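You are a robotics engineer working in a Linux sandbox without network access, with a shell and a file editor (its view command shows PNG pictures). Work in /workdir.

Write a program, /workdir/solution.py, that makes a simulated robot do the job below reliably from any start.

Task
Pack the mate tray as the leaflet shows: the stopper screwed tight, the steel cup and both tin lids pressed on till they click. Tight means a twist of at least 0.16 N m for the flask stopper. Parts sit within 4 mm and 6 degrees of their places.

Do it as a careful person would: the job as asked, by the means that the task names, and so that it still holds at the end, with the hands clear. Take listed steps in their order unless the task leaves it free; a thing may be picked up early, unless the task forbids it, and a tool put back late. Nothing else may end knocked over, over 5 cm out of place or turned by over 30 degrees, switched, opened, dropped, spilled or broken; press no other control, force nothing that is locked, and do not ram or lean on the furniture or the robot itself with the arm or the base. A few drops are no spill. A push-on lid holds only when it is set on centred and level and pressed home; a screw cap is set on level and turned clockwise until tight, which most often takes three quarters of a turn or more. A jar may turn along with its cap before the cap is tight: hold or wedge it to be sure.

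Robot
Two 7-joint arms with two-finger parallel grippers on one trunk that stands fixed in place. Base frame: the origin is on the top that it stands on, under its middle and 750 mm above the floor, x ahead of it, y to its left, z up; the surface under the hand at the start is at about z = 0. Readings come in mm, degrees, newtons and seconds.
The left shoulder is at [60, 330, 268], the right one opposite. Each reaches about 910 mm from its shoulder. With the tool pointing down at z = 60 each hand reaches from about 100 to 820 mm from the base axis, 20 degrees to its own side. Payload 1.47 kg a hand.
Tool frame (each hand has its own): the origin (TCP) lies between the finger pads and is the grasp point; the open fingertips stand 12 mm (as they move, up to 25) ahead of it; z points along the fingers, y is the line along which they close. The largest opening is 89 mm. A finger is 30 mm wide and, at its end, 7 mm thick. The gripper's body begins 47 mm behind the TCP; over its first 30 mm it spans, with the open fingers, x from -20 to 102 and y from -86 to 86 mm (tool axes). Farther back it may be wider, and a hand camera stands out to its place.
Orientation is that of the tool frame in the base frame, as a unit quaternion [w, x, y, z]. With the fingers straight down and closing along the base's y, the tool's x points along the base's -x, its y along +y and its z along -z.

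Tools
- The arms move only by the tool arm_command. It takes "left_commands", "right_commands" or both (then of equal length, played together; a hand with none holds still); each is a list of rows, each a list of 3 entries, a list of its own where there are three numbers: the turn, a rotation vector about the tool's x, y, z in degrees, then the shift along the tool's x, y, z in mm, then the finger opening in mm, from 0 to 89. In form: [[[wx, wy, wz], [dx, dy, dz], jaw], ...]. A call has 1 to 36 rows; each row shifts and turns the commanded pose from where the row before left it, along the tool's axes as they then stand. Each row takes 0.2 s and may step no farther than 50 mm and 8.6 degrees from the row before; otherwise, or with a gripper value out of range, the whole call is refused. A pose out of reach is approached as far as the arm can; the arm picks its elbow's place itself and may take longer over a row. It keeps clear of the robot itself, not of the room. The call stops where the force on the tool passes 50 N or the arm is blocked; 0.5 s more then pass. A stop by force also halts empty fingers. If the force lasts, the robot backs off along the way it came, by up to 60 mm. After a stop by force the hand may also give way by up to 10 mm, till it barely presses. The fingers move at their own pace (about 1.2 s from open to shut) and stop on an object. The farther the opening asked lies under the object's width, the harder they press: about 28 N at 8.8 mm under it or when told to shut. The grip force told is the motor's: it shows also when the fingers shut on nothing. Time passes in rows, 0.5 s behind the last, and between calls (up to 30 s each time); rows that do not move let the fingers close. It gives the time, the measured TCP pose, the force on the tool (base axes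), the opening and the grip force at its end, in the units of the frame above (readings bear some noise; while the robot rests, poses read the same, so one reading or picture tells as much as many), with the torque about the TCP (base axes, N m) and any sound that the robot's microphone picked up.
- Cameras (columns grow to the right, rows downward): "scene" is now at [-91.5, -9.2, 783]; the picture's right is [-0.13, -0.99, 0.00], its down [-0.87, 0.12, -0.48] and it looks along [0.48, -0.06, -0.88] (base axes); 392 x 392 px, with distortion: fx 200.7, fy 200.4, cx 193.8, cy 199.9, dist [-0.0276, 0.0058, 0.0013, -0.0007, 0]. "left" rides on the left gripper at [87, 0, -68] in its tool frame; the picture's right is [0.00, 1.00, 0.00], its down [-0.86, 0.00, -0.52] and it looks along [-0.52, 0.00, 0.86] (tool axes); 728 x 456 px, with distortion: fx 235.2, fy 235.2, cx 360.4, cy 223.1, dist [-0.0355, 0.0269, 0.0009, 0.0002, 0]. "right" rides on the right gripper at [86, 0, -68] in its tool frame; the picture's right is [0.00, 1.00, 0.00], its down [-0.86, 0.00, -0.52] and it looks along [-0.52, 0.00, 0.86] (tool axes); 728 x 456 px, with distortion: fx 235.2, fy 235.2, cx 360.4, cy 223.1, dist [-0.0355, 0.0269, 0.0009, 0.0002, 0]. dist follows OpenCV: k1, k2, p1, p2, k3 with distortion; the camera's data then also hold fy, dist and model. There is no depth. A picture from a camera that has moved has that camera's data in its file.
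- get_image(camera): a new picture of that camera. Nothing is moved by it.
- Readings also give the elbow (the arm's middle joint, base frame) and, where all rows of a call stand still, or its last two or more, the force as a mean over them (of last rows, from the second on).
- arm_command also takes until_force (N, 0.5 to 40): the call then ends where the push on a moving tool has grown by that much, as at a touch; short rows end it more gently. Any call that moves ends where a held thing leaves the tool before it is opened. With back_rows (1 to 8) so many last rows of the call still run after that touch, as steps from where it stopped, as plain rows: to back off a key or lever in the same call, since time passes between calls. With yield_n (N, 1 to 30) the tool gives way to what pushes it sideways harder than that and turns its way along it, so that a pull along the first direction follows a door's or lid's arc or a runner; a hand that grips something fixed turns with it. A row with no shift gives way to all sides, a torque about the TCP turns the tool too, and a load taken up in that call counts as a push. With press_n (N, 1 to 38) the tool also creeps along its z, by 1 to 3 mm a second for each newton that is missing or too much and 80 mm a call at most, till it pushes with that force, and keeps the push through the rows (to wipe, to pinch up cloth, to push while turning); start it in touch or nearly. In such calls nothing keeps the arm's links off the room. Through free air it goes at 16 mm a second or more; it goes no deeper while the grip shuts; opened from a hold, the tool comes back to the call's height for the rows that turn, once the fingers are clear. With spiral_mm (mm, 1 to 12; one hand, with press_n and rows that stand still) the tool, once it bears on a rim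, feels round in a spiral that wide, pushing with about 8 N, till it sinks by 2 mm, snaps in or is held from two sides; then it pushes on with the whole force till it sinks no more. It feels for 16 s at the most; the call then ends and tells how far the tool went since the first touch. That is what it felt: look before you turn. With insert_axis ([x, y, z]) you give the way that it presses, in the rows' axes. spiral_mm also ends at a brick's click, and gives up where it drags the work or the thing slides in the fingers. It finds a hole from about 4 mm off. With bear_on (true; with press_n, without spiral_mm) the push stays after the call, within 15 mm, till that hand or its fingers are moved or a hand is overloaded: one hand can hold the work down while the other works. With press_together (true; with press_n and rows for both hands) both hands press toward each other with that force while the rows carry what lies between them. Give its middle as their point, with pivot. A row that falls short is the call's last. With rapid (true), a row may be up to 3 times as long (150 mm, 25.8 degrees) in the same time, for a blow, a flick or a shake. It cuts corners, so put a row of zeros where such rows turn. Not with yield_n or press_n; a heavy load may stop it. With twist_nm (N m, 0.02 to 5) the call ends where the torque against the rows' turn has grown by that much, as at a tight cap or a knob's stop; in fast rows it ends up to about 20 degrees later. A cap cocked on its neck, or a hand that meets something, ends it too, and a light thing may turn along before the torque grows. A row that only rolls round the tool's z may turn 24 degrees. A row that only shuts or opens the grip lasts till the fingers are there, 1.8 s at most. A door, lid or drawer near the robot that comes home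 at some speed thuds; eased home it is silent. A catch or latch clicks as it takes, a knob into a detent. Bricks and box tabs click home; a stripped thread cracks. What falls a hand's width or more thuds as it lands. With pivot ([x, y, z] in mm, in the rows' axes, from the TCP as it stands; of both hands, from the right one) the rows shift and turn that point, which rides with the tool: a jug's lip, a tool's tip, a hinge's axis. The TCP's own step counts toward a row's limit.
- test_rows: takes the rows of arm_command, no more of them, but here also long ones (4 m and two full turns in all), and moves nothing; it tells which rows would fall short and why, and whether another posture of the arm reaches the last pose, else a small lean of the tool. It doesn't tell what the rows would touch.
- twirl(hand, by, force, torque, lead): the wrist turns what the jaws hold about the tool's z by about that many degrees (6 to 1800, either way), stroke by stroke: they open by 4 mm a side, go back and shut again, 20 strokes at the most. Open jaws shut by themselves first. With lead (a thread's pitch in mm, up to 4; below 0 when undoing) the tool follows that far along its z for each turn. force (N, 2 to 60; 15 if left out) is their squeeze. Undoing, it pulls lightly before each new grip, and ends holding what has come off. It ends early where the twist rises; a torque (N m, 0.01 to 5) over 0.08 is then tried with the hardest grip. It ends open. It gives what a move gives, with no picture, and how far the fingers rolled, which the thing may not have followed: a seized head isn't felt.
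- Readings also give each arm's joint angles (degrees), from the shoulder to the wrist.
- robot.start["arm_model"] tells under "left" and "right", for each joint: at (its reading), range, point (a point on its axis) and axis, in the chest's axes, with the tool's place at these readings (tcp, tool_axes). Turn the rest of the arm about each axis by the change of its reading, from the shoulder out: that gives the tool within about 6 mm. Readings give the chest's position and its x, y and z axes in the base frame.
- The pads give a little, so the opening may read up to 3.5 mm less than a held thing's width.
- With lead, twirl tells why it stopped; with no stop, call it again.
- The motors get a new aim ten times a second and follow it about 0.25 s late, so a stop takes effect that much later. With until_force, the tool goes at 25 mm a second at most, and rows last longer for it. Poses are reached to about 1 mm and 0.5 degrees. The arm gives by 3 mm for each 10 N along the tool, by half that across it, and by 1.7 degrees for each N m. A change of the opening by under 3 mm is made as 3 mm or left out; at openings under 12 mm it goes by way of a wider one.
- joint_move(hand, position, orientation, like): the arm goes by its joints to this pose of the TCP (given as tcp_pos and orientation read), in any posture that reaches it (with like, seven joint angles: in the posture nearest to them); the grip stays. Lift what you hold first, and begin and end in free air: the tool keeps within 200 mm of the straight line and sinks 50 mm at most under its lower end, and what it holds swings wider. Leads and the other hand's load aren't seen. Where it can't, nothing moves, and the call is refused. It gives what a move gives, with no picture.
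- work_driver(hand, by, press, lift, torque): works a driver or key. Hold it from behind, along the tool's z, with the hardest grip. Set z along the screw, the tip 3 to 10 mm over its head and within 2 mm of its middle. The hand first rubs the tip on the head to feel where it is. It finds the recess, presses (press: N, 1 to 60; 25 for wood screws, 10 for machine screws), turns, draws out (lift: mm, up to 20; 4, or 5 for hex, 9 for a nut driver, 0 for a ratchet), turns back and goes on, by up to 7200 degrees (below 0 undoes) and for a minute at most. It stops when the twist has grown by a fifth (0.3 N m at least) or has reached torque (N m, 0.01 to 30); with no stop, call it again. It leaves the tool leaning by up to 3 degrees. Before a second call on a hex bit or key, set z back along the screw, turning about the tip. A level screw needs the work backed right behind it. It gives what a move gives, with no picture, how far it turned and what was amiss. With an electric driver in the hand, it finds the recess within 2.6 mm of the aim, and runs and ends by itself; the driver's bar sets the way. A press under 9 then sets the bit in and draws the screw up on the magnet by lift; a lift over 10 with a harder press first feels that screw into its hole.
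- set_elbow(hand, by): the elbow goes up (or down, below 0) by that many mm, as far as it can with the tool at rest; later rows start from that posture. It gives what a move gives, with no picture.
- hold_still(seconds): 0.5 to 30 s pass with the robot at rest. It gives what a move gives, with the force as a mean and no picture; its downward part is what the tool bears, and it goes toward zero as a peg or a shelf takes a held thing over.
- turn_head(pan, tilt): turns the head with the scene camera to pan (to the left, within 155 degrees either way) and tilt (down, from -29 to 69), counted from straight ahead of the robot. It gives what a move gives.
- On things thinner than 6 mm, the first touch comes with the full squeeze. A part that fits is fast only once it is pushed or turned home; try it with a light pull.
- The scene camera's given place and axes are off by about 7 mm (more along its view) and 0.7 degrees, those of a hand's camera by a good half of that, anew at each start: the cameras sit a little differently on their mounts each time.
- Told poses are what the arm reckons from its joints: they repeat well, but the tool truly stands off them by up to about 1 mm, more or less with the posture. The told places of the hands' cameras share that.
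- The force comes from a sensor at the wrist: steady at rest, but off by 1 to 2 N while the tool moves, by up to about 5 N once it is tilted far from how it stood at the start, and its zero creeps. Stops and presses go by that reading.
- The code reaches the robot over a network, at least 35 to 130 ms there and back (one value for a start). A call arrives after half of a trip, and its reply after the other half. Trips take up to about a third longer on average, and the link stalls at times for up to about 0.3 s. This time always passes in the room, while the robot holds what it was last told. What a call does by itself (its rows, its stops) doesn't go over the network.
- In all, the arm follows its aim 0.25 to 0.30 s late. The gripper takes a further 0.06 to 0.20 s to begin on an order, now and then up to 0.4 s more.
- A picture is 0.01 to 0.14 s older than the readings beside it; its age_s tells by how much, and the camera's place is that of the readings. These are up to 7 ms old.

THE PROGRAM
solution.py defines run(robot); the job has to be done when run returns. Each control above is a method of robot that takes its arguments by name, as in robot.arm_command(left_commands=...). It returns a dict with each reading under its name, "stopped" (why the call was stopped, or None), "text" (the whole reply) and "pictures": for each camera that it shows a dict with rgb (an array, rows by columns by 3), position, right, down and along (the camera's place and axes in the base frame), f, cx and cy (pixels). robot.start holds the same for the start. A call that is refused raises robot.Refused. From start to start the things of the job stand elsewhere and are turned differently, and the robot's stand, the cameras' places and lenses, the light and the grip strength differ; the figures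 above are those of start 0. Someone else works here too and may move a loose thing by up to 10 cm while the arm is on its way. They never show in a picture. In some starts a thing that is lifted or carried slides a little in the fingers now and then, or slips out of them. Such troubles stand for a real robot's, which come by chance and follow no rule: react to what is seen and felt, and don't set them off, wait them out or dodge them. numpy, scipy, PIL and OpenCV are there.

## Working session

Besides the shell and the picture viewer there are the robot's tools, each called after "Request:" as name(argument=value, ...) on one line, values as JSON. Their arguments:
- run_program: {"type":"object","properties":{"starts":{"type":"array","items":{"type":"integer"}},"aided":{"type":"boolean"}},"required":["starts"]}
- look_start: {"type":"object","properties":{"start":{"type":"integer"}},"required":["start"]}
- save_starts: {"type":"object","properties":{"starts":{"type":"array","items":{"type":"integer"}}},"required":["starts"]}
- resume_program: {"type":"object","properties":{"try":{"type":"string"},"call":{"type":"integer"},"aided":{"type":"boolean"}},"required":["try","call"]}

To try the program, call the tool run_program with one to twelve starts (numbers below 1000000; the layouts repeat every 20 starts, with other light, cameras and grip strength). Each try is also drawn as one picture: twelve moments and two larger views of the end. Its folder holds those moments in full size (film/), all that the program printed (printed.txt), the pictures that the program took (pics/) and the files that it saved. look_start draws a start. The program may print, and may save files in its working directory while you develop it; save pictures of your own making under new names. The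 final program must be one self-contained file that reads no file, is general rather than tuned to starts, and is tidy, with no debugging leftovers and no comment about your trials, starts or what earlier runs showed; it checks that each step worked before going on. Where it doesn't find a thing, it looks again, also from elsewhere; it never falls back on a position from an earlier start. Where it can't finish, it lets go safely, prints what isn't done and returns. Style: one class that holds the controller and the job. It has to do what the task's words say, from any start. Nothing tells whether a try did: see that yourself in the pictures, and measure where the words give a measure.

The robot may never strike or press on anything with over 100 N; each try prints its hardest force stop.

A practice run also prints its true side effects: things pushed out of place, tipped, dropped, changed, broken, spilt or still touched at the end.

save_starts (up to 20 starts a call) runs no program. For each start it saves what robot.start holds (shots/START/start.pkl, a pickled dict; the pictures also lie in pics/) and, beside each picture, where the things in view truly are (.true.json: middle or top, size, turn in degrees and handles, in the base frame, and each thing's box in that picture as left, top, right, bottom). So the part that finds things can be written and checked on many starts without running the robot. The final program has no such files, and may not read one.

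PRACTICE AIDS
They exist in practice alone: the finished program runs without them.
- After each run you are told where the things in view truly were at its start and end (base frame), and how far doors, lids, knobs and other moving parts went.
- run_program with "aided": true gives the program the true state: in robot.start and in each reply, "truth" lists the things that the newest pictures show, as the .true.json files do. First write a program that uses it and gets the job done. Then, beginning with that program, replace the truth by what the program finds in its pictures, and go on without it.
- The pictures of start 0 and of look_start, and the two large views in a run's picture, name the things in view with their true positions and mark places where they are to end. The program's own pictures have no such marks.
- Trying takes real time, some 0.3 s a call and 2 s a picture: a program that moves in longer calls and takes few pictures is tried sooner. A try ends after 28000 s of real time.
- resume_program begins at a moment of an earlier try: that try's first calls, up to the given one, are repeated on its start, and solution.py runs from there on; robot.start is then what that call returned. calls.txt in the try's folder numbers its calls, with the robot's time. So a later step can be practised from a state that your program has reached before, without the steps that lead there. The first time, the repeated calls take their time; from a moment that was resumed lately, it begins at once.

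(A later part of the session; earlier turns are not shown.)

Request:
run_program(starts=[60,61,62,63,64,65,66,67,68,69,70,71], aided=true)

```text
start 60: the program ran to its end; ended at 181 s after 82 calls; force stops 0; side effects: mate lower is still touched; picture: runs/026_start60/film.png
truly, at the start (base frame, mm): mate tray middle [220.0, -62.0, 22.0], turned -94.0 degrees; pale divider middle [168.0, 141.0, 29.0], turned -84.0 degrees; blue divider middle [207.0, 145.0, 29.0], turned -84.0 degrees; small gourd middle [236.0, 299.0, 38.0], turned 117.0 degrees; small yerba tin middle [472.0, -152.0, 44.0], turned 26.0 degrees; small sugar tin middle [408.0, -495.0, 44.0], turned -64.0 degrees; small flask middle [417.0, 255.0, 76.0], turned 68.0 degrees; steel straw middle [360.0, -200.0, 86.0], turned -95.0 degrees; straw brush middle [356.0, -253.0, 70.0], turned -95.0 degrees; yerba tin lid middle [467.0, -324.0, 14.0], turned -89.0 degrees; sugar tin lid middle [247.0, -249.0, 14.0], turned -30.0 degrees; flask stopper middle [388.0, 130.0, 14.0], turned 39.0 degrees; steel cup middle [443.0, 5.0, 18.0], turned -22.0 degrees; cracker box middle [655.0, 430.0, 53.0], turned -83.0 degrees; drilled block middle [358.0, -227.0, 20.0], turned -95.0 degrees; leaflet middle [639.0, -50.0, 133.0], turned -90.0 degrees
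truly, at the end (base frame, mm): mate tray middle [220.0, -62.0, 22.0], turned -94.0 degrees; pale divider middle [221.0, -46.0, 223.0], turned -94.0 degrees; blue divider middle [208.0, 145.0, 29.0], turned -84.0 degrees; small gourd middle [236.0, 299.0, 38.0], turned 117.0 degrees; small yerba tin middle [472.0, -152.0, 44.0], turned 26.0 degrees; small sugar tin middle [408.0, -495.0, 44.0], turned -64.0 degrees; small flask middle [417.0, 255.0, 76.0], turned 68.0 degrees; steel straw middle [360.0, -200.0, 86.0], turned -95.0 degrees; straw brush middle [356.0, -253.0, 70.0], turned -95.0 degrees; yerba tin lid middle [467.0, -324.0, 14.0], turned -89.0 degrees; sugar tin lid middle [247.0, -249.0, 14.0], turned -30.0 degrees; flask stopper middle [388.0, 130.0, 14.0], turned 39.0 degrees; steel cup middle [443.0, 5.0, 18.0], turned -22.0 degrees; divider stand middle [188.0, 143.0, 9.0], turned -84.0 degrees; drilled block middle [358.0, -227.0, 20.0], turned -95.0 degrees; leaflet middle [639.0, -50.0, 133.0], turned -90.0 degrees
ERR pale divider KeyError('right_orientation')

start 61: the program ran to its end; ended at 168 s after 79 calls; force stops 0; side effects: mate lower is still touched; picture: runs/026_start61/film.png
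truly, at the start (base frame, mm): mate tray middle [292.0, -85.0, 22.0], turned 175.0 degrees; pale divider middle [281.0, 93.0, 29.0], turned -64.0 degrees; blue divider middle [317.0, 111.0, 29.0], turned -64.0 degrees; small gourd middle [533.0, 199.0, 38.0], turned 34.0 degrees; small yerba tin middle [352.0, -502.0, 44.0], turned 80.0 degrees; small sugar tin middle [620.0, -347.0, 44.0], turned 45.0 degrees; small flask middle [317.0, 217.0, 76.0], turned -2.0 degrees; steel straw middle [357.0, -329.0, 86.0], turned -87.0 degrees; straw brush middle [361.0, -383.0, 70.0], turned -87.0 degrees; yerba tin lid middle [252.0, -312.0, 14.0], turned 174.0 degrees; sugar tin lid middle [159.0, -245.0, 14.0], turned 122.0 degrees; flask stopper middle [486.0, -162.0, 14.0], turned -158.0 degrees; steel cup middle [328.0, 341.0, 18.0], turned 136.0 degrees; cracker box middle [655.0, 380.0, 53.0], turned -83.0 degrees; divider stand middle [299.0, 102.0, 9.0], turned -64.0 degrees; leaflet middle [640.0, -68.0, 133.0], turned -91.0 degrees
truly, at the end (base frame, mm): mate tray middle [292.0, -85.0, 22.0], turned 175.0 degrees; pale divider middle [309.0, -86.0, 223.0], turned -6.0 degrees; blue divider middle [317.0, 111.0, 29.0], turned -64.0 degrees; small gourd middle [533.0, 199.0, 38.0], turned 34.0 degrees; small yerba tin middle [352.0, -502.0, 44.0], turned 80.0 degrees; small sugar tin middle [620.0, -347.0, 44.0], turned 45.0 degrees; small flask middle [317.0, 217.0, 76.0], turned -2.0 degrees; steel straw middle [357.0, -329.0, 86.0], turned -87.0 degrees; straw brush middle [361.0, -383.0, 70.0], turned -87.0 degrees; yerba tin lid middle [252.0, -312.0, 14.0], turned 174.0 degrees; sugar tin lid middle [159.0, -245.0, 14.0], turned 122.0 degrees;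 flask stopper middle [486.0, -162.0, 14.0], turned -158.0 degrees; steel cup middle [328.0, 341.0, 18.0], turned 136.0 degrees; divider stand middle [299.0, 102.0, 9.0], turned -64.0 degrees; drilled block middle [359.0, -356.0, 20.0], turned -87.0 degrees; leaflet middle [640.0, -68.0, 133.0], turned -91.0 degrees
ERR pale divider KeyError('left_orientation')

start 62: the program ran to its end; ended at 183 s after 83 calls; force stops 0; side effects: mate lower is still touched; picture: runs/026_start62/film.png
truly, at the start (base frame, mm): mate tray middle [348.0, -82.0, 22.0], turned -91.0 degrees; pale divider middle [343.0, 210.0, 29.0], turned -97.0 degrees; blue divider middle [383.0, 205.0, 29.0], turned -97.0 degrees; small gourd middle [486.0, 78.0, 38.0], turned -116.0 degrees; small yerba tin middle [465.0, -233.0, 44.0], turned 1.0 degrees; small sugar tin middle [184.0, -148.0, 44.0], turned -102.0 degrees; small flask middle [383.0, 81.0, 76.0], turned -75.0 degrees; steel straw middle [354.0, -282.0, 86.0], turned -73.0 degrees; straw brush middle [371.0, -333.0, 70.0], turned -73.0 degrees; yerba tin lid middle [223.0, -289.0, 14.0], turned 174.0 degrees; sugar tin lid middle [483.0, -468.0, 14.0], turned 80.0 degrees; flask stopper middle [202.0, -7.0, 14.0], turned -60.0 degrees; steel cup middle [337.0, 334.0, 18.0], turned -112.0 degrees; divider stand middle [363.0, 207.0, 9.0], turned -97.0 degrees; drilled block middle [363.0, -307.0, 20.0], turned -73.0 degrees; leaflet middle [638.0, -86.0, 133.0], turned -90.0 degrees
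truly, at the end (base frame, mm): mate tray middle [348.0, -82.0, 22.0], turned -91.0 degrees; pale divider middle [349.0, -65.0, 223.0], turned -92.0 degrees; blue divider middle [384.0, 205.0, 29.0], turned -97.0 degrees; small gourd middle [486.0, 78.0, 38.0], turned -116.0 degrees; small yerba tin middle [465.0, -233.0, 44.0], turned 1.0 degrees; small sugar tin middle [184.0, -148.0, 44.0], turned -102.0 degrees; small flask middle [383.0, 81.0, 76.0], turned -75.0 degrees; steel straw middle [354.0, -282.0, 86.0], turned -73.0 degrees; straw brush middle [371.0, -333.0, 70.0], turned -73.0 degrees; yerba tin lid middle [223.0, -289.0, 14.0], turned 174.0 degrees; sugar tin lid middle [483.0, -468.0, 14.0], turned 80.0 degrees; flask stopper middle [202.0, -7.0, 14.0], turned -60.0 degrees; steel cup middle [337.0, 334.0, 18.0], turned -112.0 degrees; leaflet middle [638.0, -86.0, 133.0], turned -90.0 degrees; drilled block middle [363.0, -307.0, 20.0], turned -73.0 degrees; divider stand middle [365.0, 207.0, 9.0], turned -97.0 degrees
ERR pale divider KeyError('right_orientation')

start 63: the program ran to its end; ended at 182 s after 83 calls; force stops 0; side effects: mate lower is still touched; picture: runs/026_start63/film.png
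truly, at the start (base frame, mm): mate tray middle [274.0, -240.0, 22.0], turned 168.0 degrees; pale divider middle [238.0, 29.0, 29.0], turned -67.0 degrees; blue divider middle [275.0, 45.0, 29.0], turned -67.0 degrees; small gourd middle [139.0, 60.0, 38.0], turned 138.0 degrees; small yerba tin middle [470.0, -164.0, 44.0], turned 28.0 degrees; small sugar tin middle [165.0, -412.0, 44.0], turned 13.0 degrees; small flask middle [391.0, 152.0, 76.0], turned -127.0 degrees; steel straw middle [418.0, -447.0, 86.0], turned -77.0 degrees; straw brush middle [431.0, -499.0, 70.0], turned -77.0 degrees; yerba tin lid middle [353.0, -86.0, 14.0], turned 96.0 degrees; sugar tin lid middle [466.0, -268.0, 14.0], turned -117.0 degrees; flask stopper middle [443.0, -51.0, 14.0], turned 0.0 degrees; steel cup middle [310.0, 254.0, 18.0], turned 153.0 degrees; divider stand middle [257.0, 37.0, 9.0], turned -67.0 degrees; leaflet middle [639.0, -150.0, 133.0], turned -90.0 degrees; drilled block middle [425.0, -473.0, 20.0], turned -77.0 degrees
truly, at the end (base frame, mm): mate tray middle [274.0, -240.0, 22.0], turned 168.0 degrees; pale divider middle [289.0, -243.0, 217.0], turned 168.0 degrees; blue divider middle [275.0, 45.0, 29.0], turned -67.0 degrees; small gourd middle [139.0, 60.0, 38.0], turned 138.0 degrees; small yerba tin middle [470.0, -164.0, 44.0], turned 28.0 degrees; small sugar tin middle [165.0, -412.0, 44.0], turned 13.0 degrees; small flask middle [391.0, 152.0, 76.0], turned -127.0 degrees; steel straw middle [418.0, -447.0, 86.0], turned -77.0 degrees; straw brush middle [431.0, -499.0, 70.0], turned -77.0 degrees; yerba tin lid middle [353.0, -86.0, 14.0], turned 96.0 degrees; sugar tin lid middle [466.0, -268.0, 14.0], turned -117.0 degrees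; flask stopper middle [443.0, -51.0, 14.0], turned 0.0 degrees; steel cup middle [310.0, 254.0, 18.0], turned 153.0 degrees; drilled block middle [425.0, -473.0, 20.0], turned -77.0 degrees; divider stand middle [256.0, 37.0, 9.0], turned -67.0 degrees; leaflet middle [639.0, -150.0, 133.0], turned -90.0 degrees
ERR pale divider KeyError('right_orientation')

start 64: the program ran to its end; ended at 170 s after 78 calls; force stops 0; side effects: mate lower is still touched; picture: runs/026_start64/film.png
truly, at the start (base frame, mm): mate tray middle [331.0, 52.0, 22.0], turned -94.0 degrees; pale divider middle [359.0, 298.0, 29.0], turned -65.0 degrees; blue divider middle [395.0, 314.0, 29.0], turned -65.0 degrees; small gourd middle [484.0, 207.0, 38.0], turned 12.0 degrees; small yerba tin middle [246.0, -125.0, 44.0], turned -77.0 degrees; small sugar tin middle [488.0, 51.0, 44.0], turned -58.0 degrees; small flask middle [177.0, 274.0, 76.0], turned -79.0 degrees; steel straw middle [418.0, -97.0, 86.0], turned -53.0 degrees; straw brush middle [451.0, -139.0, 70.0], turned -53.0 degrees; yerba tin lid middle [149.0, -23.0, 14.0], turned 104.0 degrees; sugar tin lid middle [162.0, -139.0, 14.0], turned -100.0 degrees; flask stopper middle [259.0, 286.0, 14.0], turned -170.0 degrees; steel cup middle [180.0, 144.0, 18.0], turned 52.0 degrees; leaflet middle [639.0, 50.0, 133.0], turned -90.0 degrees; divider stand middle [377.0, 306.0, 9.0], turned -65.0 degrees; cracker box middle [655.0, 530.0, 53.0], turned -83.0 degrees
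truly, at the end (base frame, mm): mate tray middle [331.0, 52.0, 22.0], turned -94.0 degrees; pale divider middle [333.0, 69.0, 223.0], turned -94.0 degrees; blue divider middle [395.0, 314.0, 29.0], turned -66.0 degrees; small gourd middle [484.0, 207.0, 38.0], turned 12.0 degrees; small yerba tin middle [246.0, -125.0, 44.0], turned -77.0 degrees; small sugar tin middle [488.0, 51.0, 44.0], turned -58.0 degrees; small flask middle [177.0, 274.0, 76.0], turned -79.0 degrees; steel straw middle [418.0, -97.0, 86.0], turned -53.0 degrees; straw brush middle [451.0, -139.0, 70.0], turned -53.0 degrees; yerba tin lid middle [149.0, -23.0, 14.0], turned 104.0 degrees; sugar tin lid middle [162.0, -139.0, 14.0], turned -100.0 degrees; flask stopper middle [259.0, 286.0, 14.0], turned -170.0 degrees; steel cup middle [180.0, 144.0, 18.0], turned 52.0 degrees; drilled block middle [435.0, -118.0, 20.0], turned -53.0 degrees; leaflet middle [639.0, 50.0, 133.0], turned -90.0 degrees; divider stand middle [377.0, 306.0, 9.0], turned -66.0 degrees
ERR pale divider KeyError('left_orientation')

start 65: the program ran to its end; ended at 188 s after 88 calls; force stops 0; side effects: mate lower is still touched; picture: runs/026_start65/film.png
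truly, at the start (base frame, mm): mate tray middle [286.0, -5.0, 22.0], turned -83.0 degrees; pale divider middle [120.0, 212.0, 29.0], turned -105.0 degrees; blue divider middle [159.0, 202.0, 29.0], turned -105.0 degrees; small gourd middle [304.0, 353.0, 38.0], turned 44.0 degrees; small yerba tin middle [437.0, 12.0, 44.0], turned -117.0 degrees; small sugar tin middle [279.0, -379.0, 44.0], turned -166.0 degrees; small flask middle [318.0, 214.0, 76.0], turned -76.0 degrees; steel straw middle [420.0, -184.0, 86.0], turned -113.0 degrees; straw brush middle [400.0, -234.0, 70.0], turned -113.0 degrees; yerba tin lid middle [146.0, -214.0, 14.0], turned -141.0 degrees; sugar tin lid middle [259.0, -201.0, 14.0], turned 108.0 degrees; flask stopper middle [410.0, 285.0, 14.0], turned 103.0 degrees; steel cup middle [418.0, 187.0, 18.0], turned 40.0 degrees; leaflet middle [589.0, 0.0, 133.0], turned -90.0 degrees; drilled block middle [410.0, -209.0, 20.0], turned -113.0 degrees; divider stand middle [139.0, 207.0, 9.0], turned -105.0 degrees
truly, at the end (base frame, mm): mate tray middle [286.0, -5.0, 22.0], turned -83.0 degrees; pale divider middle [285.0, 11.0, 223.0], turned 97.0 degrees; blue divider middle [159.0, 202.0, 29.0], turned -105.0 degrees; small gourd middle [304.0, 353.0, 38.0], turned 44.0 degrees; small yerba tin middle [437.0, 12.0, 44.0], turned -117.0 degrees; small sugar tin middle [279.0, -379.0, 44.0], turned -166.0 degrees; small flask middle [318.0, 214.0, 76.0], turned -76.0 degrees; steel straw middle [420.0, -184.0, 86.0], turned -113.0 degrees; straw brush middle [400.0, -234.0, 70.0], turned -113.0 degrees; yerba tin lid middle [146.0, -214.0, 14.0], turned -141.0 degrees; sugar tin lid middle [259.0, -201.0, 14.0], turned 108.0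 degrees; flask stopper middle [410.0, 285.0, 14.0], turned 103.0 degrees; steel cup middle [418.0, 187.0, 18.0], turned 40.0 degrees; leaflet middle [589.0, 0.0, 133.0], turned -90.0 degrees; divider stand middle [139.0, 207.0, 9.0], turned -105.0 degrees; drilled block middle [410.0, -209.0, 20.0], turned -113.0 degrees
ERR pale divider KeyError('right_orientation')

start 66: the program ran to its end; ended at 178 s after 80 calls; force stops 0; side effects: mate lower is still touched; picture: runs/026_start66/film.png
truly, at the start (base frame, mm): mate tray middle [317.0, -234.0, 22.0], turned -96.0 degrees; pale divider middle [88.0, 35.0, 29.0], turned -103.0 degrees; blue divider middle [128.0, 26.0, 29.0], turned -103.0 degrees; small gourd middle [388.0, 159.0, 38.0], turned 50.0 degrees; small yerba tin middle [461.0, -503.0, 44.0], turned -93.0 degrees; small sugar tin middle [261.0, -388.0, 44.0], turned 90.0 degrees; small flask middle [260.0, -83.0, 76.0], turned -150.0 degrees; steel straw middle [405.0, -376.0, 86.0], turned -72.0 degrees; straw brush middle [423.0, -428.0, 70.0], turned -72.0 degrees; yerba tin lid middle [323.0, -556.0, 14.0], turned 146.0 degrees; sugar tin lid middle [210.0, -486.0, 14.0], turned -172.0 degrees; flask stopper middle [162.0, -182.0, 14.0], turned -128.0 degrees; steel cup middle [350.0, 33.0, 18.0], turned 58.0 degrees; leaflet middle [583.0, -137.0, 133.0], turned -91.0 degrees; drilled block middle [414.0, -402.0, 20.0], turned -72.0 degrees; divider stand middle [108.0, 31.0, 9.0], turned -103.0 degrees
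truly, at the end (base frame, mm): mate tray middle [317.0, -234.0, 22.0], turned -96.0 degrees; pale divider middle [318.0, -218.0, 223.0], turned -96.0 degrees; blue divider middle [128.0, 26.0, 29.0], turned -103.0 degrees; small gourd middle [388.0, 159.0, 38.0], turned 50.0 degrees; small yerba tin middle [461.0, -503.0, 44.0], turned -93.0 degrees; small sugar tin middle [261.0, -388.0, 44.0], turned 90.0 degrees; small flask middle [260.0, -83.0, 76.0], turned -150.0 degrees; steel straw middle [405.0, -376.0, 86.0], turned -72.0 degrees; straw brush middle [423.0, -428.0, 70.0], turned -72.0 degrees; yerba tin lid middle [323.0, -556.0, 14.0], turned 146.0 degrees; sugar tin lid middle [210.0, -486.0, 14.0], turned -172.0 degrees; flask stopper middle [162.0, -182.0, 14.0], turned -128.0 degrees; steel cup middle [350.0, 33.0, 18.0], turned 58.0 degrees; drilled block middle [414.0, -402.0, 20.0], turned -72.0 degrees; leaflet middle [583.0, -137.0, 133.0], turned -91.0 degrees; divider stand middle [108.0, 31.0, 9.0], turned -103.0 degrees
ERR pale divider KeyError('right_orientation')

start 67: the program ran to its end; ended at 174 s after 77 calls; force stops 0; side effects: mate lower is still touched; picture: runs/026_start67/film.png
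truly, at the start (base frame, mm): mate tray middle [246.0, -171.0, 22.0], turned 29.0 degrees; pale divider middle [290.0, 51.0, 29.0], turned -83.0 degrees; blue divider middle [330.0, 56.0, 29.0], turned -83.0 degrees; small gourd middle [310.0, 210.0, 38.0], turned -136.0 degrees; small yerba tin middle [373.0, -550.0, 44.0], turned -89.0 degrees; small sugar tin middle [359.0, -464.0, 44.0], turned 151.0 degrees; small flask middle [534.0, 158.0, 76.0], turned -94.0 degrees; steel straw middle [497.0, -385.0, 86.0], turned -93.0 degrees; straw brush middle [495.0, -439.0, 70.0], turned -93.0 degrees; yerba tin lid middle [211.0, -356.0, 14.0], turned 119.0 degrees; sugar tin lid middle [118.0, -465.0, 14.0], turned -145.0 degrees; flask stopper middle [459.0, -104.0, 14.0], turned 124.0 degrees; steel cup middle [422.0, -306.0, 18.0], turned -174.0 degrees; leaflet middle [643.0, -153.0, 133.0], turned -92.0 degrees; divider stand middle [310.0, 54.0, 9.0], turned -83.0 degrees
truly, at the end (base frame, mm): mate tray middle [246.0, -171.0, 22.0], turned 29.0 degrees; pale divider middle [233.0, -179.0, 223.0], turned -151.0 degrees; blue divider middle [330.0, 56.0, 29.0], turned -83.0 degrees; small gourd middle [310.0, 210.0, 38.0], turned -136.0 degrees; small yerba tin middle [373.0, -550.0, 44.0], turned -89.0 degrees; small sugar tin middle [359.0, -464.0, 44.0], turned 151.0 degrees; small flask middle [534.0, 158.0, 76.0], turned -94.0 degrees; steel straw middle [497.0, -385.0, 86.0], turned -93.0 degrees; straw brush middle [495.0, -439.0, 70.0], turned -93.0 degrees; yerba tin lid middle [211.0, -356.0, 14.0], turned 119.0 degrees; sugar tin lid middle [118.0, -465.0, 14.0], turned -145.0 degrees; flask stopper middle [459.0, -104.0, 14.0], turned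 124.0 degrees; steel cup middle [422.0, -306.0, 18.0], turned -174.0 degrees; divider stand middle [310.0, 54.0, 9.0], turned -83.0 degrees; drilled block middle [497.0, -412.0, 20.0], turned -93.0 degrees; leaflet middle [643.0, -153.0, 133.0], turned -92.0 degrees
ERR pale divider KeyError('left_orientation')

start 68: the program ran to its end; ended at 193 s after 86 calls; force stops 0; side effects: mate lower is still touched; picture: runs/026_start68/film.png
truly, at the start (base frame, mm): mate tray middle [412.0, 177.0, 22.0], turned -96.0 degrees; pale divider middle [209.0, 252.0, 29.0], turned -79.0 degrees; blue divider middle [249.0, 260.0, 29.0], turned -79.0 degrees; small gourd middle [427.0, 481.0, 38.0], turned -130.0 degrees; small yerba tin middle [255.0, 78.0, 44.0], turned 3.0 degrees; small sugar tin middle [356.0, -293.0, 44.0], turned 51.0 degrees; small flask middle [478.0, 8.0, 76.0], turned -18.0 degrees; steel straw middle [456.0, -132.0, 86.0], turned -101.0 degrees; straw brush middle [448.0, -185.0, 70.0], turned -101.0 degrees; yerba tin lid middle [309.0, -84.0, 14.0], turned -97.0 degrees; sugar tin lid middle [281.0, -168.0, 14.0], turned -70.0 degrees; flask stopper middle [170.0, -24.0, 14.0], turned -30.0 degrees; steel cup middle [345.0, 332.0, 18.0], turned -123.0 degrees; leaflet middle [639.0, 50.0, 133.0], turned -90.0 degrees; drilled block middle [452.0, -159.0, 20.0], turned -101.0 degrees; cracker box middle [655.0, 530.0, 53.0], turned -83.0 degrees
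truly, at the end (base frame, mm): mate tray middle [412.0, 177.0, 22.0], turned -96.0 degrees; pale divider middle [390.0, 160.0, 223.0], turned 84.0 degrees; blue divider middle [245.0, 259.0, 29.0], turned -80.0 degrees; small gourd middle [427.0, 481.0, 38.0], turned -130.0 degrees; small yerba tin middle [255.0, 78.0, 44.0], turned 3.0 degrees; small sugar tin middle [356.0, -293.0, 44.0], turned 51.0 degrees; small flask middle [478.0, 8.0, 76.0], turned -18.0 degrees; steel straw middle [456.0, -132.0, 86.0], turned -101.0 degrees; straw brush middle [448.0, -185.0, 70.0], turned -101.0 degrees; yerba tin lid middle [309.0, -84.0, 14.0], turned -97.0 degrees; sugar tin lid middle [281.0, -168.0, 14.0], turned -70.0 degrees; flask stopper middle [170.0, -24.0, 14.0], turned -30.0 degrees; steel cup middle [345.0, 332.0, 18.0], turned -123.0 degrees; divider stand middle [227.0, 255.0, 9.0], turned -80.0 degrees; leaflet middle [639.0, 50.0, 133.0], turned -90.0 degrees; drilled block middle [452.0, -159.0, 20.0], turned -101.0 degrees
ERR pale divider KeyError('right_orientation')

start 69: the program ran to its end; ended at 181 s after 84 calls; force stops 0; side effects: mate lower is still touched; picture: runs/026_start69/film.png
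truly, at the start (base frame, mm): mate tray middle [271.0, -276.0, 22.0], turned 2.0 degrees; pale divider middle [75.0, -115.0, 29.0], turned -124.0 degrees; blue divider middle [108.0, -137.0, 29.0], turned -124.0 degrees; small gourd middle [289.0, 1.0, 38.0], turned -48.0 degrees; small yerba tin middle [420.0, -322.0, 44.0], turned 21.0 degrees; small sugar tin middle [245.0, -478.0, 44.0], turned -14.0 degrees; small flask middle [331.0, -129.0, 76.0], turned 129.0 degrees; steel straw middle [371.0, -449.0, 86.0], turned -121.0 degrees; straw brush middle [345.0, -496.0, 70.0], turned -121.0 degrees; yerba tin lid middle [54.0, -648.0, 14.0], turned 116.0 degrees; sugar tin lid middle [14.0, -445.0, 14.0], turned -70.0 degrees; flask stopper middle [412.0, -237.0, 14.0], turned 126.0 degrees; steel cup middle [487.0, -2.0, 18.0], turned 82.0 degrees; drilled block middle [358.0, -473.0, 20.0], turned -121.0 degrees; leaflet middle [588.0, -276.0, 133.0], turned -91.0 degrees; cracker box middle [605.0, 180.0, 53.0], turned -83.0 degrees
truly, at the end (base frame, mm): mate tray middle [271.0, -276.0, 22.0], turned 2.0 degrees; pale divider middle [247.0, -257.0, 223.0], turned 2.0 degrees; blue divider middle [107.0, -137.0, 29.0], turned -124.0 degrees; small gourd middle [289.0, 1.0, 38.0], turned -48.0 degrees; small yerba tin middle [420.0, -322.0, 44.0], turned 21.0 degrees; small sugar tin middle [245.0, -478.0, 44.0], turned -14.0 degrees; small flask middle [331.0, -129.0, 76.0], turned 129.0 degrees; steel straw middle [371.0, -449.0, 86.0], turned -121.0 degrees; straw brush middle [345.0, -496.0, 70.0], turned -121.0 degrees; yerba tin lid middle [54.0, -648.0, 14.0], turned 116.0 degrees; sugar tin lid middle [14.0, -445.0, 14.0], turned -70.0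 degrees; flask stopper middle [412.0, -237.0, 14.0], turned 126.0 degrees; steel cup middle [487.0, -2.0, 18.0], turned 82.0 degrees; divider stand middle [91.0, -126.0, 9.0], turned -124.0 degrees; drilled block middle [358.0, -473.0, 20.0], turned -121.0 degrees; leaflet middle [588.0, -276.0, 133.0], turned -91.0 degrees
ERR pale divider KeyError('left_orientation')

start 70: the program ran to its end; ended at 183 s after 81 calls; force stops 0; side effects: mate lower is still touched; picture: runs/026_start70/film.png
truly, at the start (base frame, mm): mate tray middle [339.0, -163.0, 22.0], turned -92.0 degrees; pale divider middle [223.0, 90.0, 29.0], turned -96.0 degrees; blue divider middle [262.0, 86.0, 29.0], turned -96.0 degrees; small gourd middle [238.0, 214.0, 38.0], turned -73.0 degrees; small yerba tin middle [475.0, -283.0, 44.0], turned 30.0 degrees; small sugar tin middle [179.0, -139.0, 44.0], turned -140.0 degrees; small flask middle [354.0, 99.0, 76.0], turned 94.0 degrees; steel straw middle [324.0, -329.0, 86.0], turned -83.0 degrees; straw brush middle [331.0, -383.0, 70.0], turned -83.0 degrees; yerba tin lid middle [78.0, -107.0, 14.0], turned -40.0 degrees; sugar tin lid middle [149.0, -395.0, 14.0], turned -10.0 degrees; flask stopper middle [489.0, -180.0, 14.0], turned 101.0 degrees; steel cup middle [418.0, -22.0, 18.0], turned 14.0 degrees; drilled block middle [328.0, -356.0, 20.0], turned -83.0 degrees; divider stand middle [243.0, 88.0, 9.0], turned -96.0 degrees; cracker box middle [655.0, 330.0, 53.0], turned -83.0 degrees
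truly, at the end (base frame, mm): mate tray middle [339.0, -163.0, 22.0], turned -92.0 degrees; pale divider middle [339.0, -148.0, 223.0], turned -92.0 degrees; blue divider middle [262.0, 86.0, 29.0], turned -96.0 degrees; small gourd middle [238.0, 214.0, 38.0], turned -73.0 degrees; small yerba tin middle [475.0, -283.0, 44.0], turned 30.0 degrees; small sugar tin middle [179.0, -139.0, 44.0], turned -140.0 degrees; small flask middle [354.0, 99.0, 76.0], turned 94.0 degrees; steel straw middle [324.0, -329.0, 86.0], turned -83.0 degrees; straw brush middle [331.0, -383.0, 70.0], turned -83.0 degrees; yerba tin lid middle [78.0, -107.0, 14.0], turned -40.0 degrees; sugar tin lid middle [149.0, -395.0, 14.0], turned -10.0 degrees; flask stopper middle [489.0, -180.0, 14.0], turned 101.0 degrees; steel cup middle [418.0, -22.0, 18.0], turned 14.0 degrees; drilled block middle [328.0, -356.0, 20.0], turned -83.0 degrees; leaflet middle [640.0, -109.0, 133.0], turned -90.0 degrees; divider stand middle [242.0, 88.0, 9.0], turned -96.0 degrees
ERR pale divider KeyError('right_orientation')

start 71: the program ran to its end; ended at 172 s after 77 calls; force stops 0; side effects: mate lower is still touched; picture: runs/026_start71/film.png
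truly, at the start (base frame, mm): mate tray middle [235.0, -101.0, 22.0], turned 90.0 degrees; pale divider middle [241.0, 124.0, 29.0], turned -103.0 degrees; blue divider middle [281.0, 115.0, 29.0], turned -103.0 degrees; small gourd middle [297.0, 279.0, 38.0], turned 17.0 degrees; small yerba tin middle [307.0, -449.0, 44.0], turned -96.0 degrees; small sugar tin middle [156.0, -276.0, 44.0], turned -21.0 degrees; small flask middle [394.0, 197.0, 76.0], turned 166.0 degrees; steel straw middle [373.0, -282.0, 86.0], turned -110.0 degrees; straw brush middle [356.0, -334.0, 70.0], turned -110.0 degrees; yerba tin lid middle [107.0, -7.0, 14.0], turned -72.0 degrees; sugar tin lid middle [509.0, -423.0, 14.0], turned 8.0 degrees; flask stopper middle [211.0, 260.0, 14.0], turned -126.0 degrees; steel cup middle [361.0, 48.0, 18.0], turned -149.0 degrees; cracker box middle [605.0, 380.0, 53.0], turned -83.0 degrees; leaflet middle [568.0, -131.0, 133.0], turned -84.0 degrees; drilled block middle [365.0, -308.0, 20.0], turned -110.0 degrees
truly, at the end (base frame, mm): mate tray middle [235.0, -101.0, 22.0], turned 90.0 degrees; pale divider middle [236.0, -117.0, 224.0], turned -89.0 degrees; blue divider middle [281.0, 115.0, 29.0], turned -103.0 degrees; small gourd middle [297.0, 279.0, 38.0], turned 17.0 degrees; small yerba tin middle [307.0, -449.0, 44.0], turned -96.0 degrees; small sugar tin middle [156.0, -276.0, 44.0], turned -21.0 degrees; small flask middle [394.0, 197.0, 76.0], turned 166.0 degrees; steel straw middle [373.0, -282.0, 86.0], turned -110.0 degrees; straw brush middle [356.0, -334.0, 70.0], turned -110.0 degrees; yerba tin lid middle [107.0, -7.0, 14.0], turned -72.0 degrees; sugar tin lid middle [509.0, -423.0, 14.0], turned 8.0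 degrees; flask stopper middle [211.0, 260.0, 14.0], turned -126.0 degrees; steel cup middle [361.0, 48.0, 18.0], turned -149.0 degrees; drilled block middle [365.0, -308.0, 20.0], turned -110.0 degrees; divider stand middle [261.0, 120.0, 9.0], turned -103.0 degrees; leaflet middle [568.0, -131.0, 133.0], turned -84.0 degrees
ERR pale divider KeyError('left_orientation')
```

```bash
cd /workdir && pkill -f "sleep 60"; ps aux | head -30; tail -5 /tmp/mem.log; wc -l src/* dev/* tools/*; cat dev/common.py
```

```text
USER       PID %CPU %MEM    VSZ   RSS TTY      STAT START   TIME COMMAND
root         1  0.3  0.3  65404 13368 ?        S<Ll 13:36   1:01 /process_api --firecracker-init --addr 0.0.0.0:2024 --max-ws-buffer-size 32768 --block-local-connections --log-vsock-port 5002 --control-vsock-port 5001 --listen-vsock-port 2024 --tcp-readiness-only --auth-required
root         2  0.0  0.0      0     0 ?        S    13:36   0:00 [kthreadd]
root         3  0.0  0.0      0     0 ?        S    13:36   0:00 [pool_workqueue_release]
root         4  0.0  0.0      0     0 ?        I<   13:36   0:00 [kworker/R-rcu_gp]
root         5  0.0  0.0      0     0 ?        I<   13:36   0:00 [kworker/R-sync_wq]
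root         6  0.0  0.0      0     0 ?        I<   13:36   0:00 [kworker/R-kvfree_rcu_reclaim]
root         7  0.0  0.0      0     0 ?        I<   13:36   0:00 [kworker/R-slub_flushwq]
root         8  0.0  0.0      0     0 ?        I<   13:36   0:00 [kworker/R-netns]
root        10  0.0  0.0      0     0 ?        I<   13:36   0:00 [kworker/0:0H-kblockd]
root        13  0.0  0.0      0     0 ?        I<   13:36   0:00 [kworker/R-mm_percpu_wq]
root        14  0.0  0.0      0     0 ?        S    13:36   0:00 [ksoftirqd/0]
root        15  0.0  0.0      0     0 ?        I    13:36   0:03 [rcu_preempt]
root        16  0.0  0.0      0     0 ?        S    13:36   0:00 [rcu_exp_par_gp_kthread_worker/0]
root        17  0.0  0.0      0     0 ?        S    13:36   0:00 [rcu_exp_gp_kthread_worker]
root        18  0.0  0.0      0     0 ?        S    13:36   0:00 [migration/0]
root        19  0.0  0.0      0     0 ?        I<   13:36   0:00 [kworker/R-vmap_drain]
root        20  0.0  0.0      0     0 ?        I<   13:36   0:00 [kworker/R-vmap_drain_helpers]
root        21  0.0  0.0      0     0 ?        S    13:36   0:00 [cpuhp/0]
root        22  0.0  0.0      0     0 ?        S    13:36   0:00 [cpuhp/1]
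root        23  0.0  0.0      0     0 ?        S    13:36   0:00 [migration/1]
root        24  0.0  0.0      0     0 ?        S    13:36   0:00 [ksoftirqd/1]
root        26  0.0  0.0      0     0 ?        I<   13:36   0:00 [kworker/1:0H-kblockd]
root        27  0.0  0.0      0     0 ?        S    13:36   0:00 [kdevtmpfs]
root        28  0.0  0.0      0     0 ?        I<   13:36   0:00 [kworker/R-inet_frag_wq]
root        29  0.0  0.0      0     0 ?        I    13:36   0:00 [rcu_tasks_kthread]
root        30  0.0  0.0      0     0 ?        I    13:36   0:00 [rcu_tasks_rude_kthread]
root        31  0.0  0.0      0     0 ?        I<   13:36   0:00 [kworker/R-cgroup_pidlist_destroy]
root        32  0.0  0.0      0     0 ?        S    13:36   0:00 [kauditd]
root        33  0.0  0.0      0     0 ?        S<   13:36   0:00 [pr/ttyS0]
1
Mem:            3984         353        3454          13         404        3631
1
Terminated                 sleep 60
Mem:            3984         354        3488          13         368        3629
    171 src/1_geometry.py
    246 src/2_things.py
    110 src/3_arms.py
    148 src/4_seeing.py
    150 src/5_finding.py
    519 src/6_robot.py
    372 src/7_job.py
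     56 dev/aided.py
     38 dev/common.py
     23 dev/divmap.py
     21 dev/fine.py
     17 dev/give.py
     16 dev/lidmap.py
     28 dev/oracle.py
     19 dev/screw1.py
     29 dev/screw2.py
     22 dev/screw3.py
     17 dev/screw4.py
     17 dev/selfmap.py
     24 dev/survey0.py
      0 tools/__pycache__
     41 tools/ba.py
     11 tools/base.py
      6 tools/build.py
     11 tools/cam.py
     20 tools/colfit.py
     33 tools/colstat.py
     33 tools/dev.py
     38 tools/dev2.py
     44 tools/dims.py
     32 tools/dims2.py
      3 tools/lg.sh
     13 tools/meas.py
     11 tools/mkset.py
      9 tools/mont.py
      3 tools/ms.sh
     19 tools/show.py
     15 tools/slides.py
     31 tools/t_edges.py
     23 tools/t_find.py
     13 tools/t_fit.py
     16 tools/t_plan.py
      6 tools/truth.py
   2474 total
import pickle,time,os,json
NAMES={'mate tray':'tray','small gourd':'gourd','small yerba tin':'yerba tin','small sugar tin':'sugar tin','small flask':'flask','steel straw':'straw','straw brush':'brush','yerba tin lid':'yerba lid','sugar tin lid':'sugar lid','flask stopper':'stopper','steel cup':'cup','drilled block':'block','divider stand':'stand','cracker box':'carton'}
def poses(things):
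    out={}
    for t in things:
        T=pose(*t['centre'][:2],t['foot_top_z'][0],0,0,t['yaw']); n=NAMES.get(t['name'],t['name'])
        out[n]=T@pose(0,1) if n=='straw' else T
    return out
LOG=open('log.txt','w')
def log(*a): print(*a,file=LOG,flush=True)
def six(T): return np.round(np.r_[T[:3,3],turn_of(T)],1).tolist()
class Spy:
    def __init__(s,robot): s.r=robot; s.start=robot.start; s.Refused=robot.Refused; s.n=0; s.truth={}; s.pics=[]; s.inhand=None; s.note(robot.start)
    def note(s,r):
        for t in r.get('truth') or []:
            o=s.truth.get(t['name']); n=NAMES.get(t['name'],t['name'])
            if o and n!=s.handled() and (np.abs(np.subtract(o['centre'],t['centre'])).max()>4 or abs(o['tilt']-t['tilt'])>4): log('  SHIFT',n,o['centre'],o['yaw'],'->',t['centre'],t['yaw'],'tilt',t['tilt'])
            s.truth[t['name']]=t
            if n==s.handled():
                h=s.hand(); w,x,y,z=r[h+'_orientation']; loc=Rotation.from_quat([x,y,z,w]).inv().apply(np.subtract(t['centre'],r[h+'_tcp_pos']))
                if s.inhand and s.inhand[:2]==(n,h) and np.abs(loc-s.inhand[2]).max()>2.5: log('  SLIDE',n,np.round(loc-s.inhand[2],1),'tilt',t['tilt'],'call',s.n)
                if not s.inhand or s.inhand[:2]!=(n,h) or np.abs(loc-s.inhand[2]).max()>2.5: s.inhand=n,h,loc
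        if not s.handled(): s.inhand=None
    def handled(s): return None
    def __getattr__(s,k):
        def f(**a):
            s.n+=1
            try: r=getattr(s.r,k)(**a)
            except s.r.Refused as e: log('   #%d'%s.n,k,'REFUSED',e); raise
            s.note(r)
            if k=='get_image': s.pics.append(r['pictures'][a['camera']]); return r
            h=a.get('hand') or ('left' if 'left_commands' in a else 'right')
            if k not in('hold_still','test_rows'):
                o={x:v for x,v in a.items() if 'commands' not in x and x not in('position','orientation','like','hand')}
                extra={x:v for x,v in r.items() if x not in s.start and x not in('pictures','text','truth') and 'allow' not in x and 'stopped' not in x and 'mean' not in x and 'stops so' not in x}
                log('   #%d %.1f'%(s.n,r['time_s']),k[:5],h[0],len(a.get(h+'_commands',[])) or '',o or '',r[h+'_tcp_pos'],'F',r[h+'_ft_force'],'Tz',r[h+'_ft_torque'][2],'o',r[h+'_opening'],(r['stopped'] or '').split(';')[0].replace('the force on the tool changed by as much as was asked','touch'),extra or '', np.round(r[h+'_joint angles']).astype(int).tolist() if k=='joint_move' else '')
            return r
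        return fwc: tools/__pycache__: Is a directory
```

```bash
cd /workdir && cat dev/aided.py tools/build.py tools/lg.sh tools/ms.sh
```

```text
exec(open('/workdir/dev/common.py').read())
BACK={v:k for k,v in NAMES.items()}
class Dev(MateTrayPacker):
    def vs(s,name,T):
        t=s.robot.truth.get(BACK.get(name,name))
        if not t: return None
        if t['tilt']>3: return np.round(apply(T,SHAPES[name].middle)-t['centre'],1).tolist(),'tilt %.0f/%.0f'%(lean_of(T),t['tilt'])
        P=poses([t])[name]; return np.round(T[:3,3]-P[:3,3],1).tolist(),round(wrap(yaw_of(T)-yaw_of(P),SHAPES[name].repeat or 1e-9))
    def look(s,hand):
        v=super().look(hand); p=dict(s.robot.pics.pop()); p['png']=cv2.imencode('.png',p.pop('rgb'))[1]
        pickle.dump(dict(pic=p,hand=hand,tool=s.tool(hand),opening=s.now[hand+'_opening'],places=dict(s.places),seats=dict(s.seats),tables=dict(s.tables),held=s.held and dict(vars(s.held)),mounts=dict(s.mounts),truth=dict(s.robot.truth),step=s.step,packed=list(s.packed),now={k:v for k,v in s.now.items() if k not in('pictures','text','truth')}),s.looks); s.looks.flush(); s.nl+=1
        return v
    def measure(s,views,name,*a):
        r=super().measure(views,name,*a)
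        log('  measure',name,'look',s.nl-1,'moved',six(inverse(s.places[name])@r[0]),'seen %d share %.2f'%r[1:],'vs truth',s.vs(name,r[0])); return r
    def sightings(s,views,name,area,fallen):
        r=list(super().sightings(views,name,area,fallen))
        if s.step!='survey': log('  find',name,'fallen' if fallen else 'standing','look',s.nl-1,[('%.2f %.2f'%(e.colours,e.edges),s.vs(name,e.place)) for e in r])
        return r
    def fit_held(s,view,slack):
        r=super().fit_held(view,slack); P=pose(z=12)
        log('  held%d'%slack,s.held.name,'look',s.nl-1,'moved',six(inverse(P)@r[0]@inverse(s.held.pose)@P),'seen %d share %.2f'%r[1:],'vs truth',s.vs(s.held.name,s.tool(s.held.hand)@r[0])); return r
    def sink(s,home,depth):
        r=super().sink(home,depth); log('  short by %.1f'%(s.tool(s.held.hand)[2,3]-home[2,3]),s.held.name,r,s.now[s.held.hand+'_ft_torque']); return r
    def take(s,plan):
        log('  PLAN',plan.name,plan.hand,'cost %.1f'%plan.cost,'lean %.0f'%lean_of(s.places[plan.name]@inverse(plan.pose)@DOWN),'grip %.0f'%lean_of(plan.pose@DOWN),np.round(s.places[plan.name][:3,3])); super().take(plan)
        if plan.name in s.drops: s.drop(plan.hand,*s.drops.pop(plan.name))
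    def drop(s,hand,rise,tilt):
        log('DROP',s.held.name,rise,tilt); s.move(hand,raised(s.aims[hand],rise)@pose(ry=tilt)); s.play(hand,[[*STILL,min(s.held.width+12,89)]]); s.call('hold_still',seconds=2.0); raise RuntimeError('test drop')
    def touch_top(s,h,n):
        r=super().touch_top(h,n); log('  top of',n,'%.1f'%r); return r
    def report(s,t): log('TROUBLE',s.step,t); print(s.step,':',str(t)[:90])
    def keep(s,tag):
        log('KEEP',tag,'call',s.robot.n); s.states[tag]=pickle.dumps({k:v for k,v in vars(s).items() if k in('places','mounts','jaws','held','packed','arms','aims','seats','tables','calibrated','attempt','failures','clicked')}); pickle.dump(s.states,open('states.pkl','wb'))
    def pack(s,name):
        if name in s.packed: return True
        if STOP and list(STEPS).index(name)>list(STEPS).index(STOP): raise Exception('stop')
        s.step=name; log('==',name,s.now['time_s']); s.keep(name); return super().pack(name)
    def recover(s,name):
        s.keep('recover%d'%s.robot.n); super().recover(name)
    def survey(s):
        if RESUME:
            vars(s).update(pickle.loads(pickle.load(open('/workdir/runs/%s/states.pkl'%RESUME[0],'rb'))[RESUME[1]]))
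            if RESUME[1].startswith('recover'): s.step=[n for n in STEPS if n not in s.packed][0]; s.recover(s.step)
            return
        r=super().survey(); log({h:six(T) for h,T in s.mounts.items()}); log({n:(s.vs(n,s.places[n]),round(float(r[n][1]),2)) for n in r})
RESUME=None
STOP=None
DROPS={}
def run(robot):
    robot.start.setdefault('arm_model',pickle.load(open('/workdir/shots/0/start.pkl','rb'))['arm_model'])
    d=Dev(Spy(robot)); d.looks=open('looks.pkl','wb'); d.nl=0; d.states={}; d.step='survey'; d.robot.handled=lambda: d.held and d.held.name; d.robot.hand=lambda: d.held.hand; d.drops=dict(DROPS)
    try: d.run()
    except Exception as e:
        import traceback; log(traceback.format_exc()); print('ERR',d.step,repr(e))
    import resource; log('END packed',len(d.packed),'cpu %.0f'%time.process_time(),'MB',resource.getrusage(0).ru_maxrss//1024)
import sys,glob
files=sorted(glob.glob('/workdir/src/[0-9]*.py'))
code=''.join(open(f).read() for f in files)
if len(sys.argv)>1: code+='\n\n'+open('/workdir/dev/'+sys.argv[1]+'.py').read()
for a in sys.argv[2:]: code=code.replace('\n'+a.split('=')[0]+'=','\n'+a+' #',1)
open('/workdir/solution.py','w').write(code); print(len(code.splitlines()),'lines')
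#!/bin/bash
# lg.sh run [pattern]
cut -c1-${W:-230} /workdir/runs/$1/log.txt | grep -E "${2:-^==|measure|held|short|stopped|sound|press|twirl|Error|REFUSED}"
#!/bin/bash
# ms.sh run from-pattern [to-pattern]
sed -n "/$2/,/${3:-^END}/p" /workdir/runs/$1/log.txt | grep -E "measure|held|short|TROUBLE|SHIFT|^==|top of|heard|twist|find|lost" | sed 's/measure //; s/ moved//; s/seen //; s/share //; s/vs truth//; s/, /,/g; s/-0\.0\b/0/g; s/\b0\.0\b/0/g'| cut -c1-${W:-150}
```

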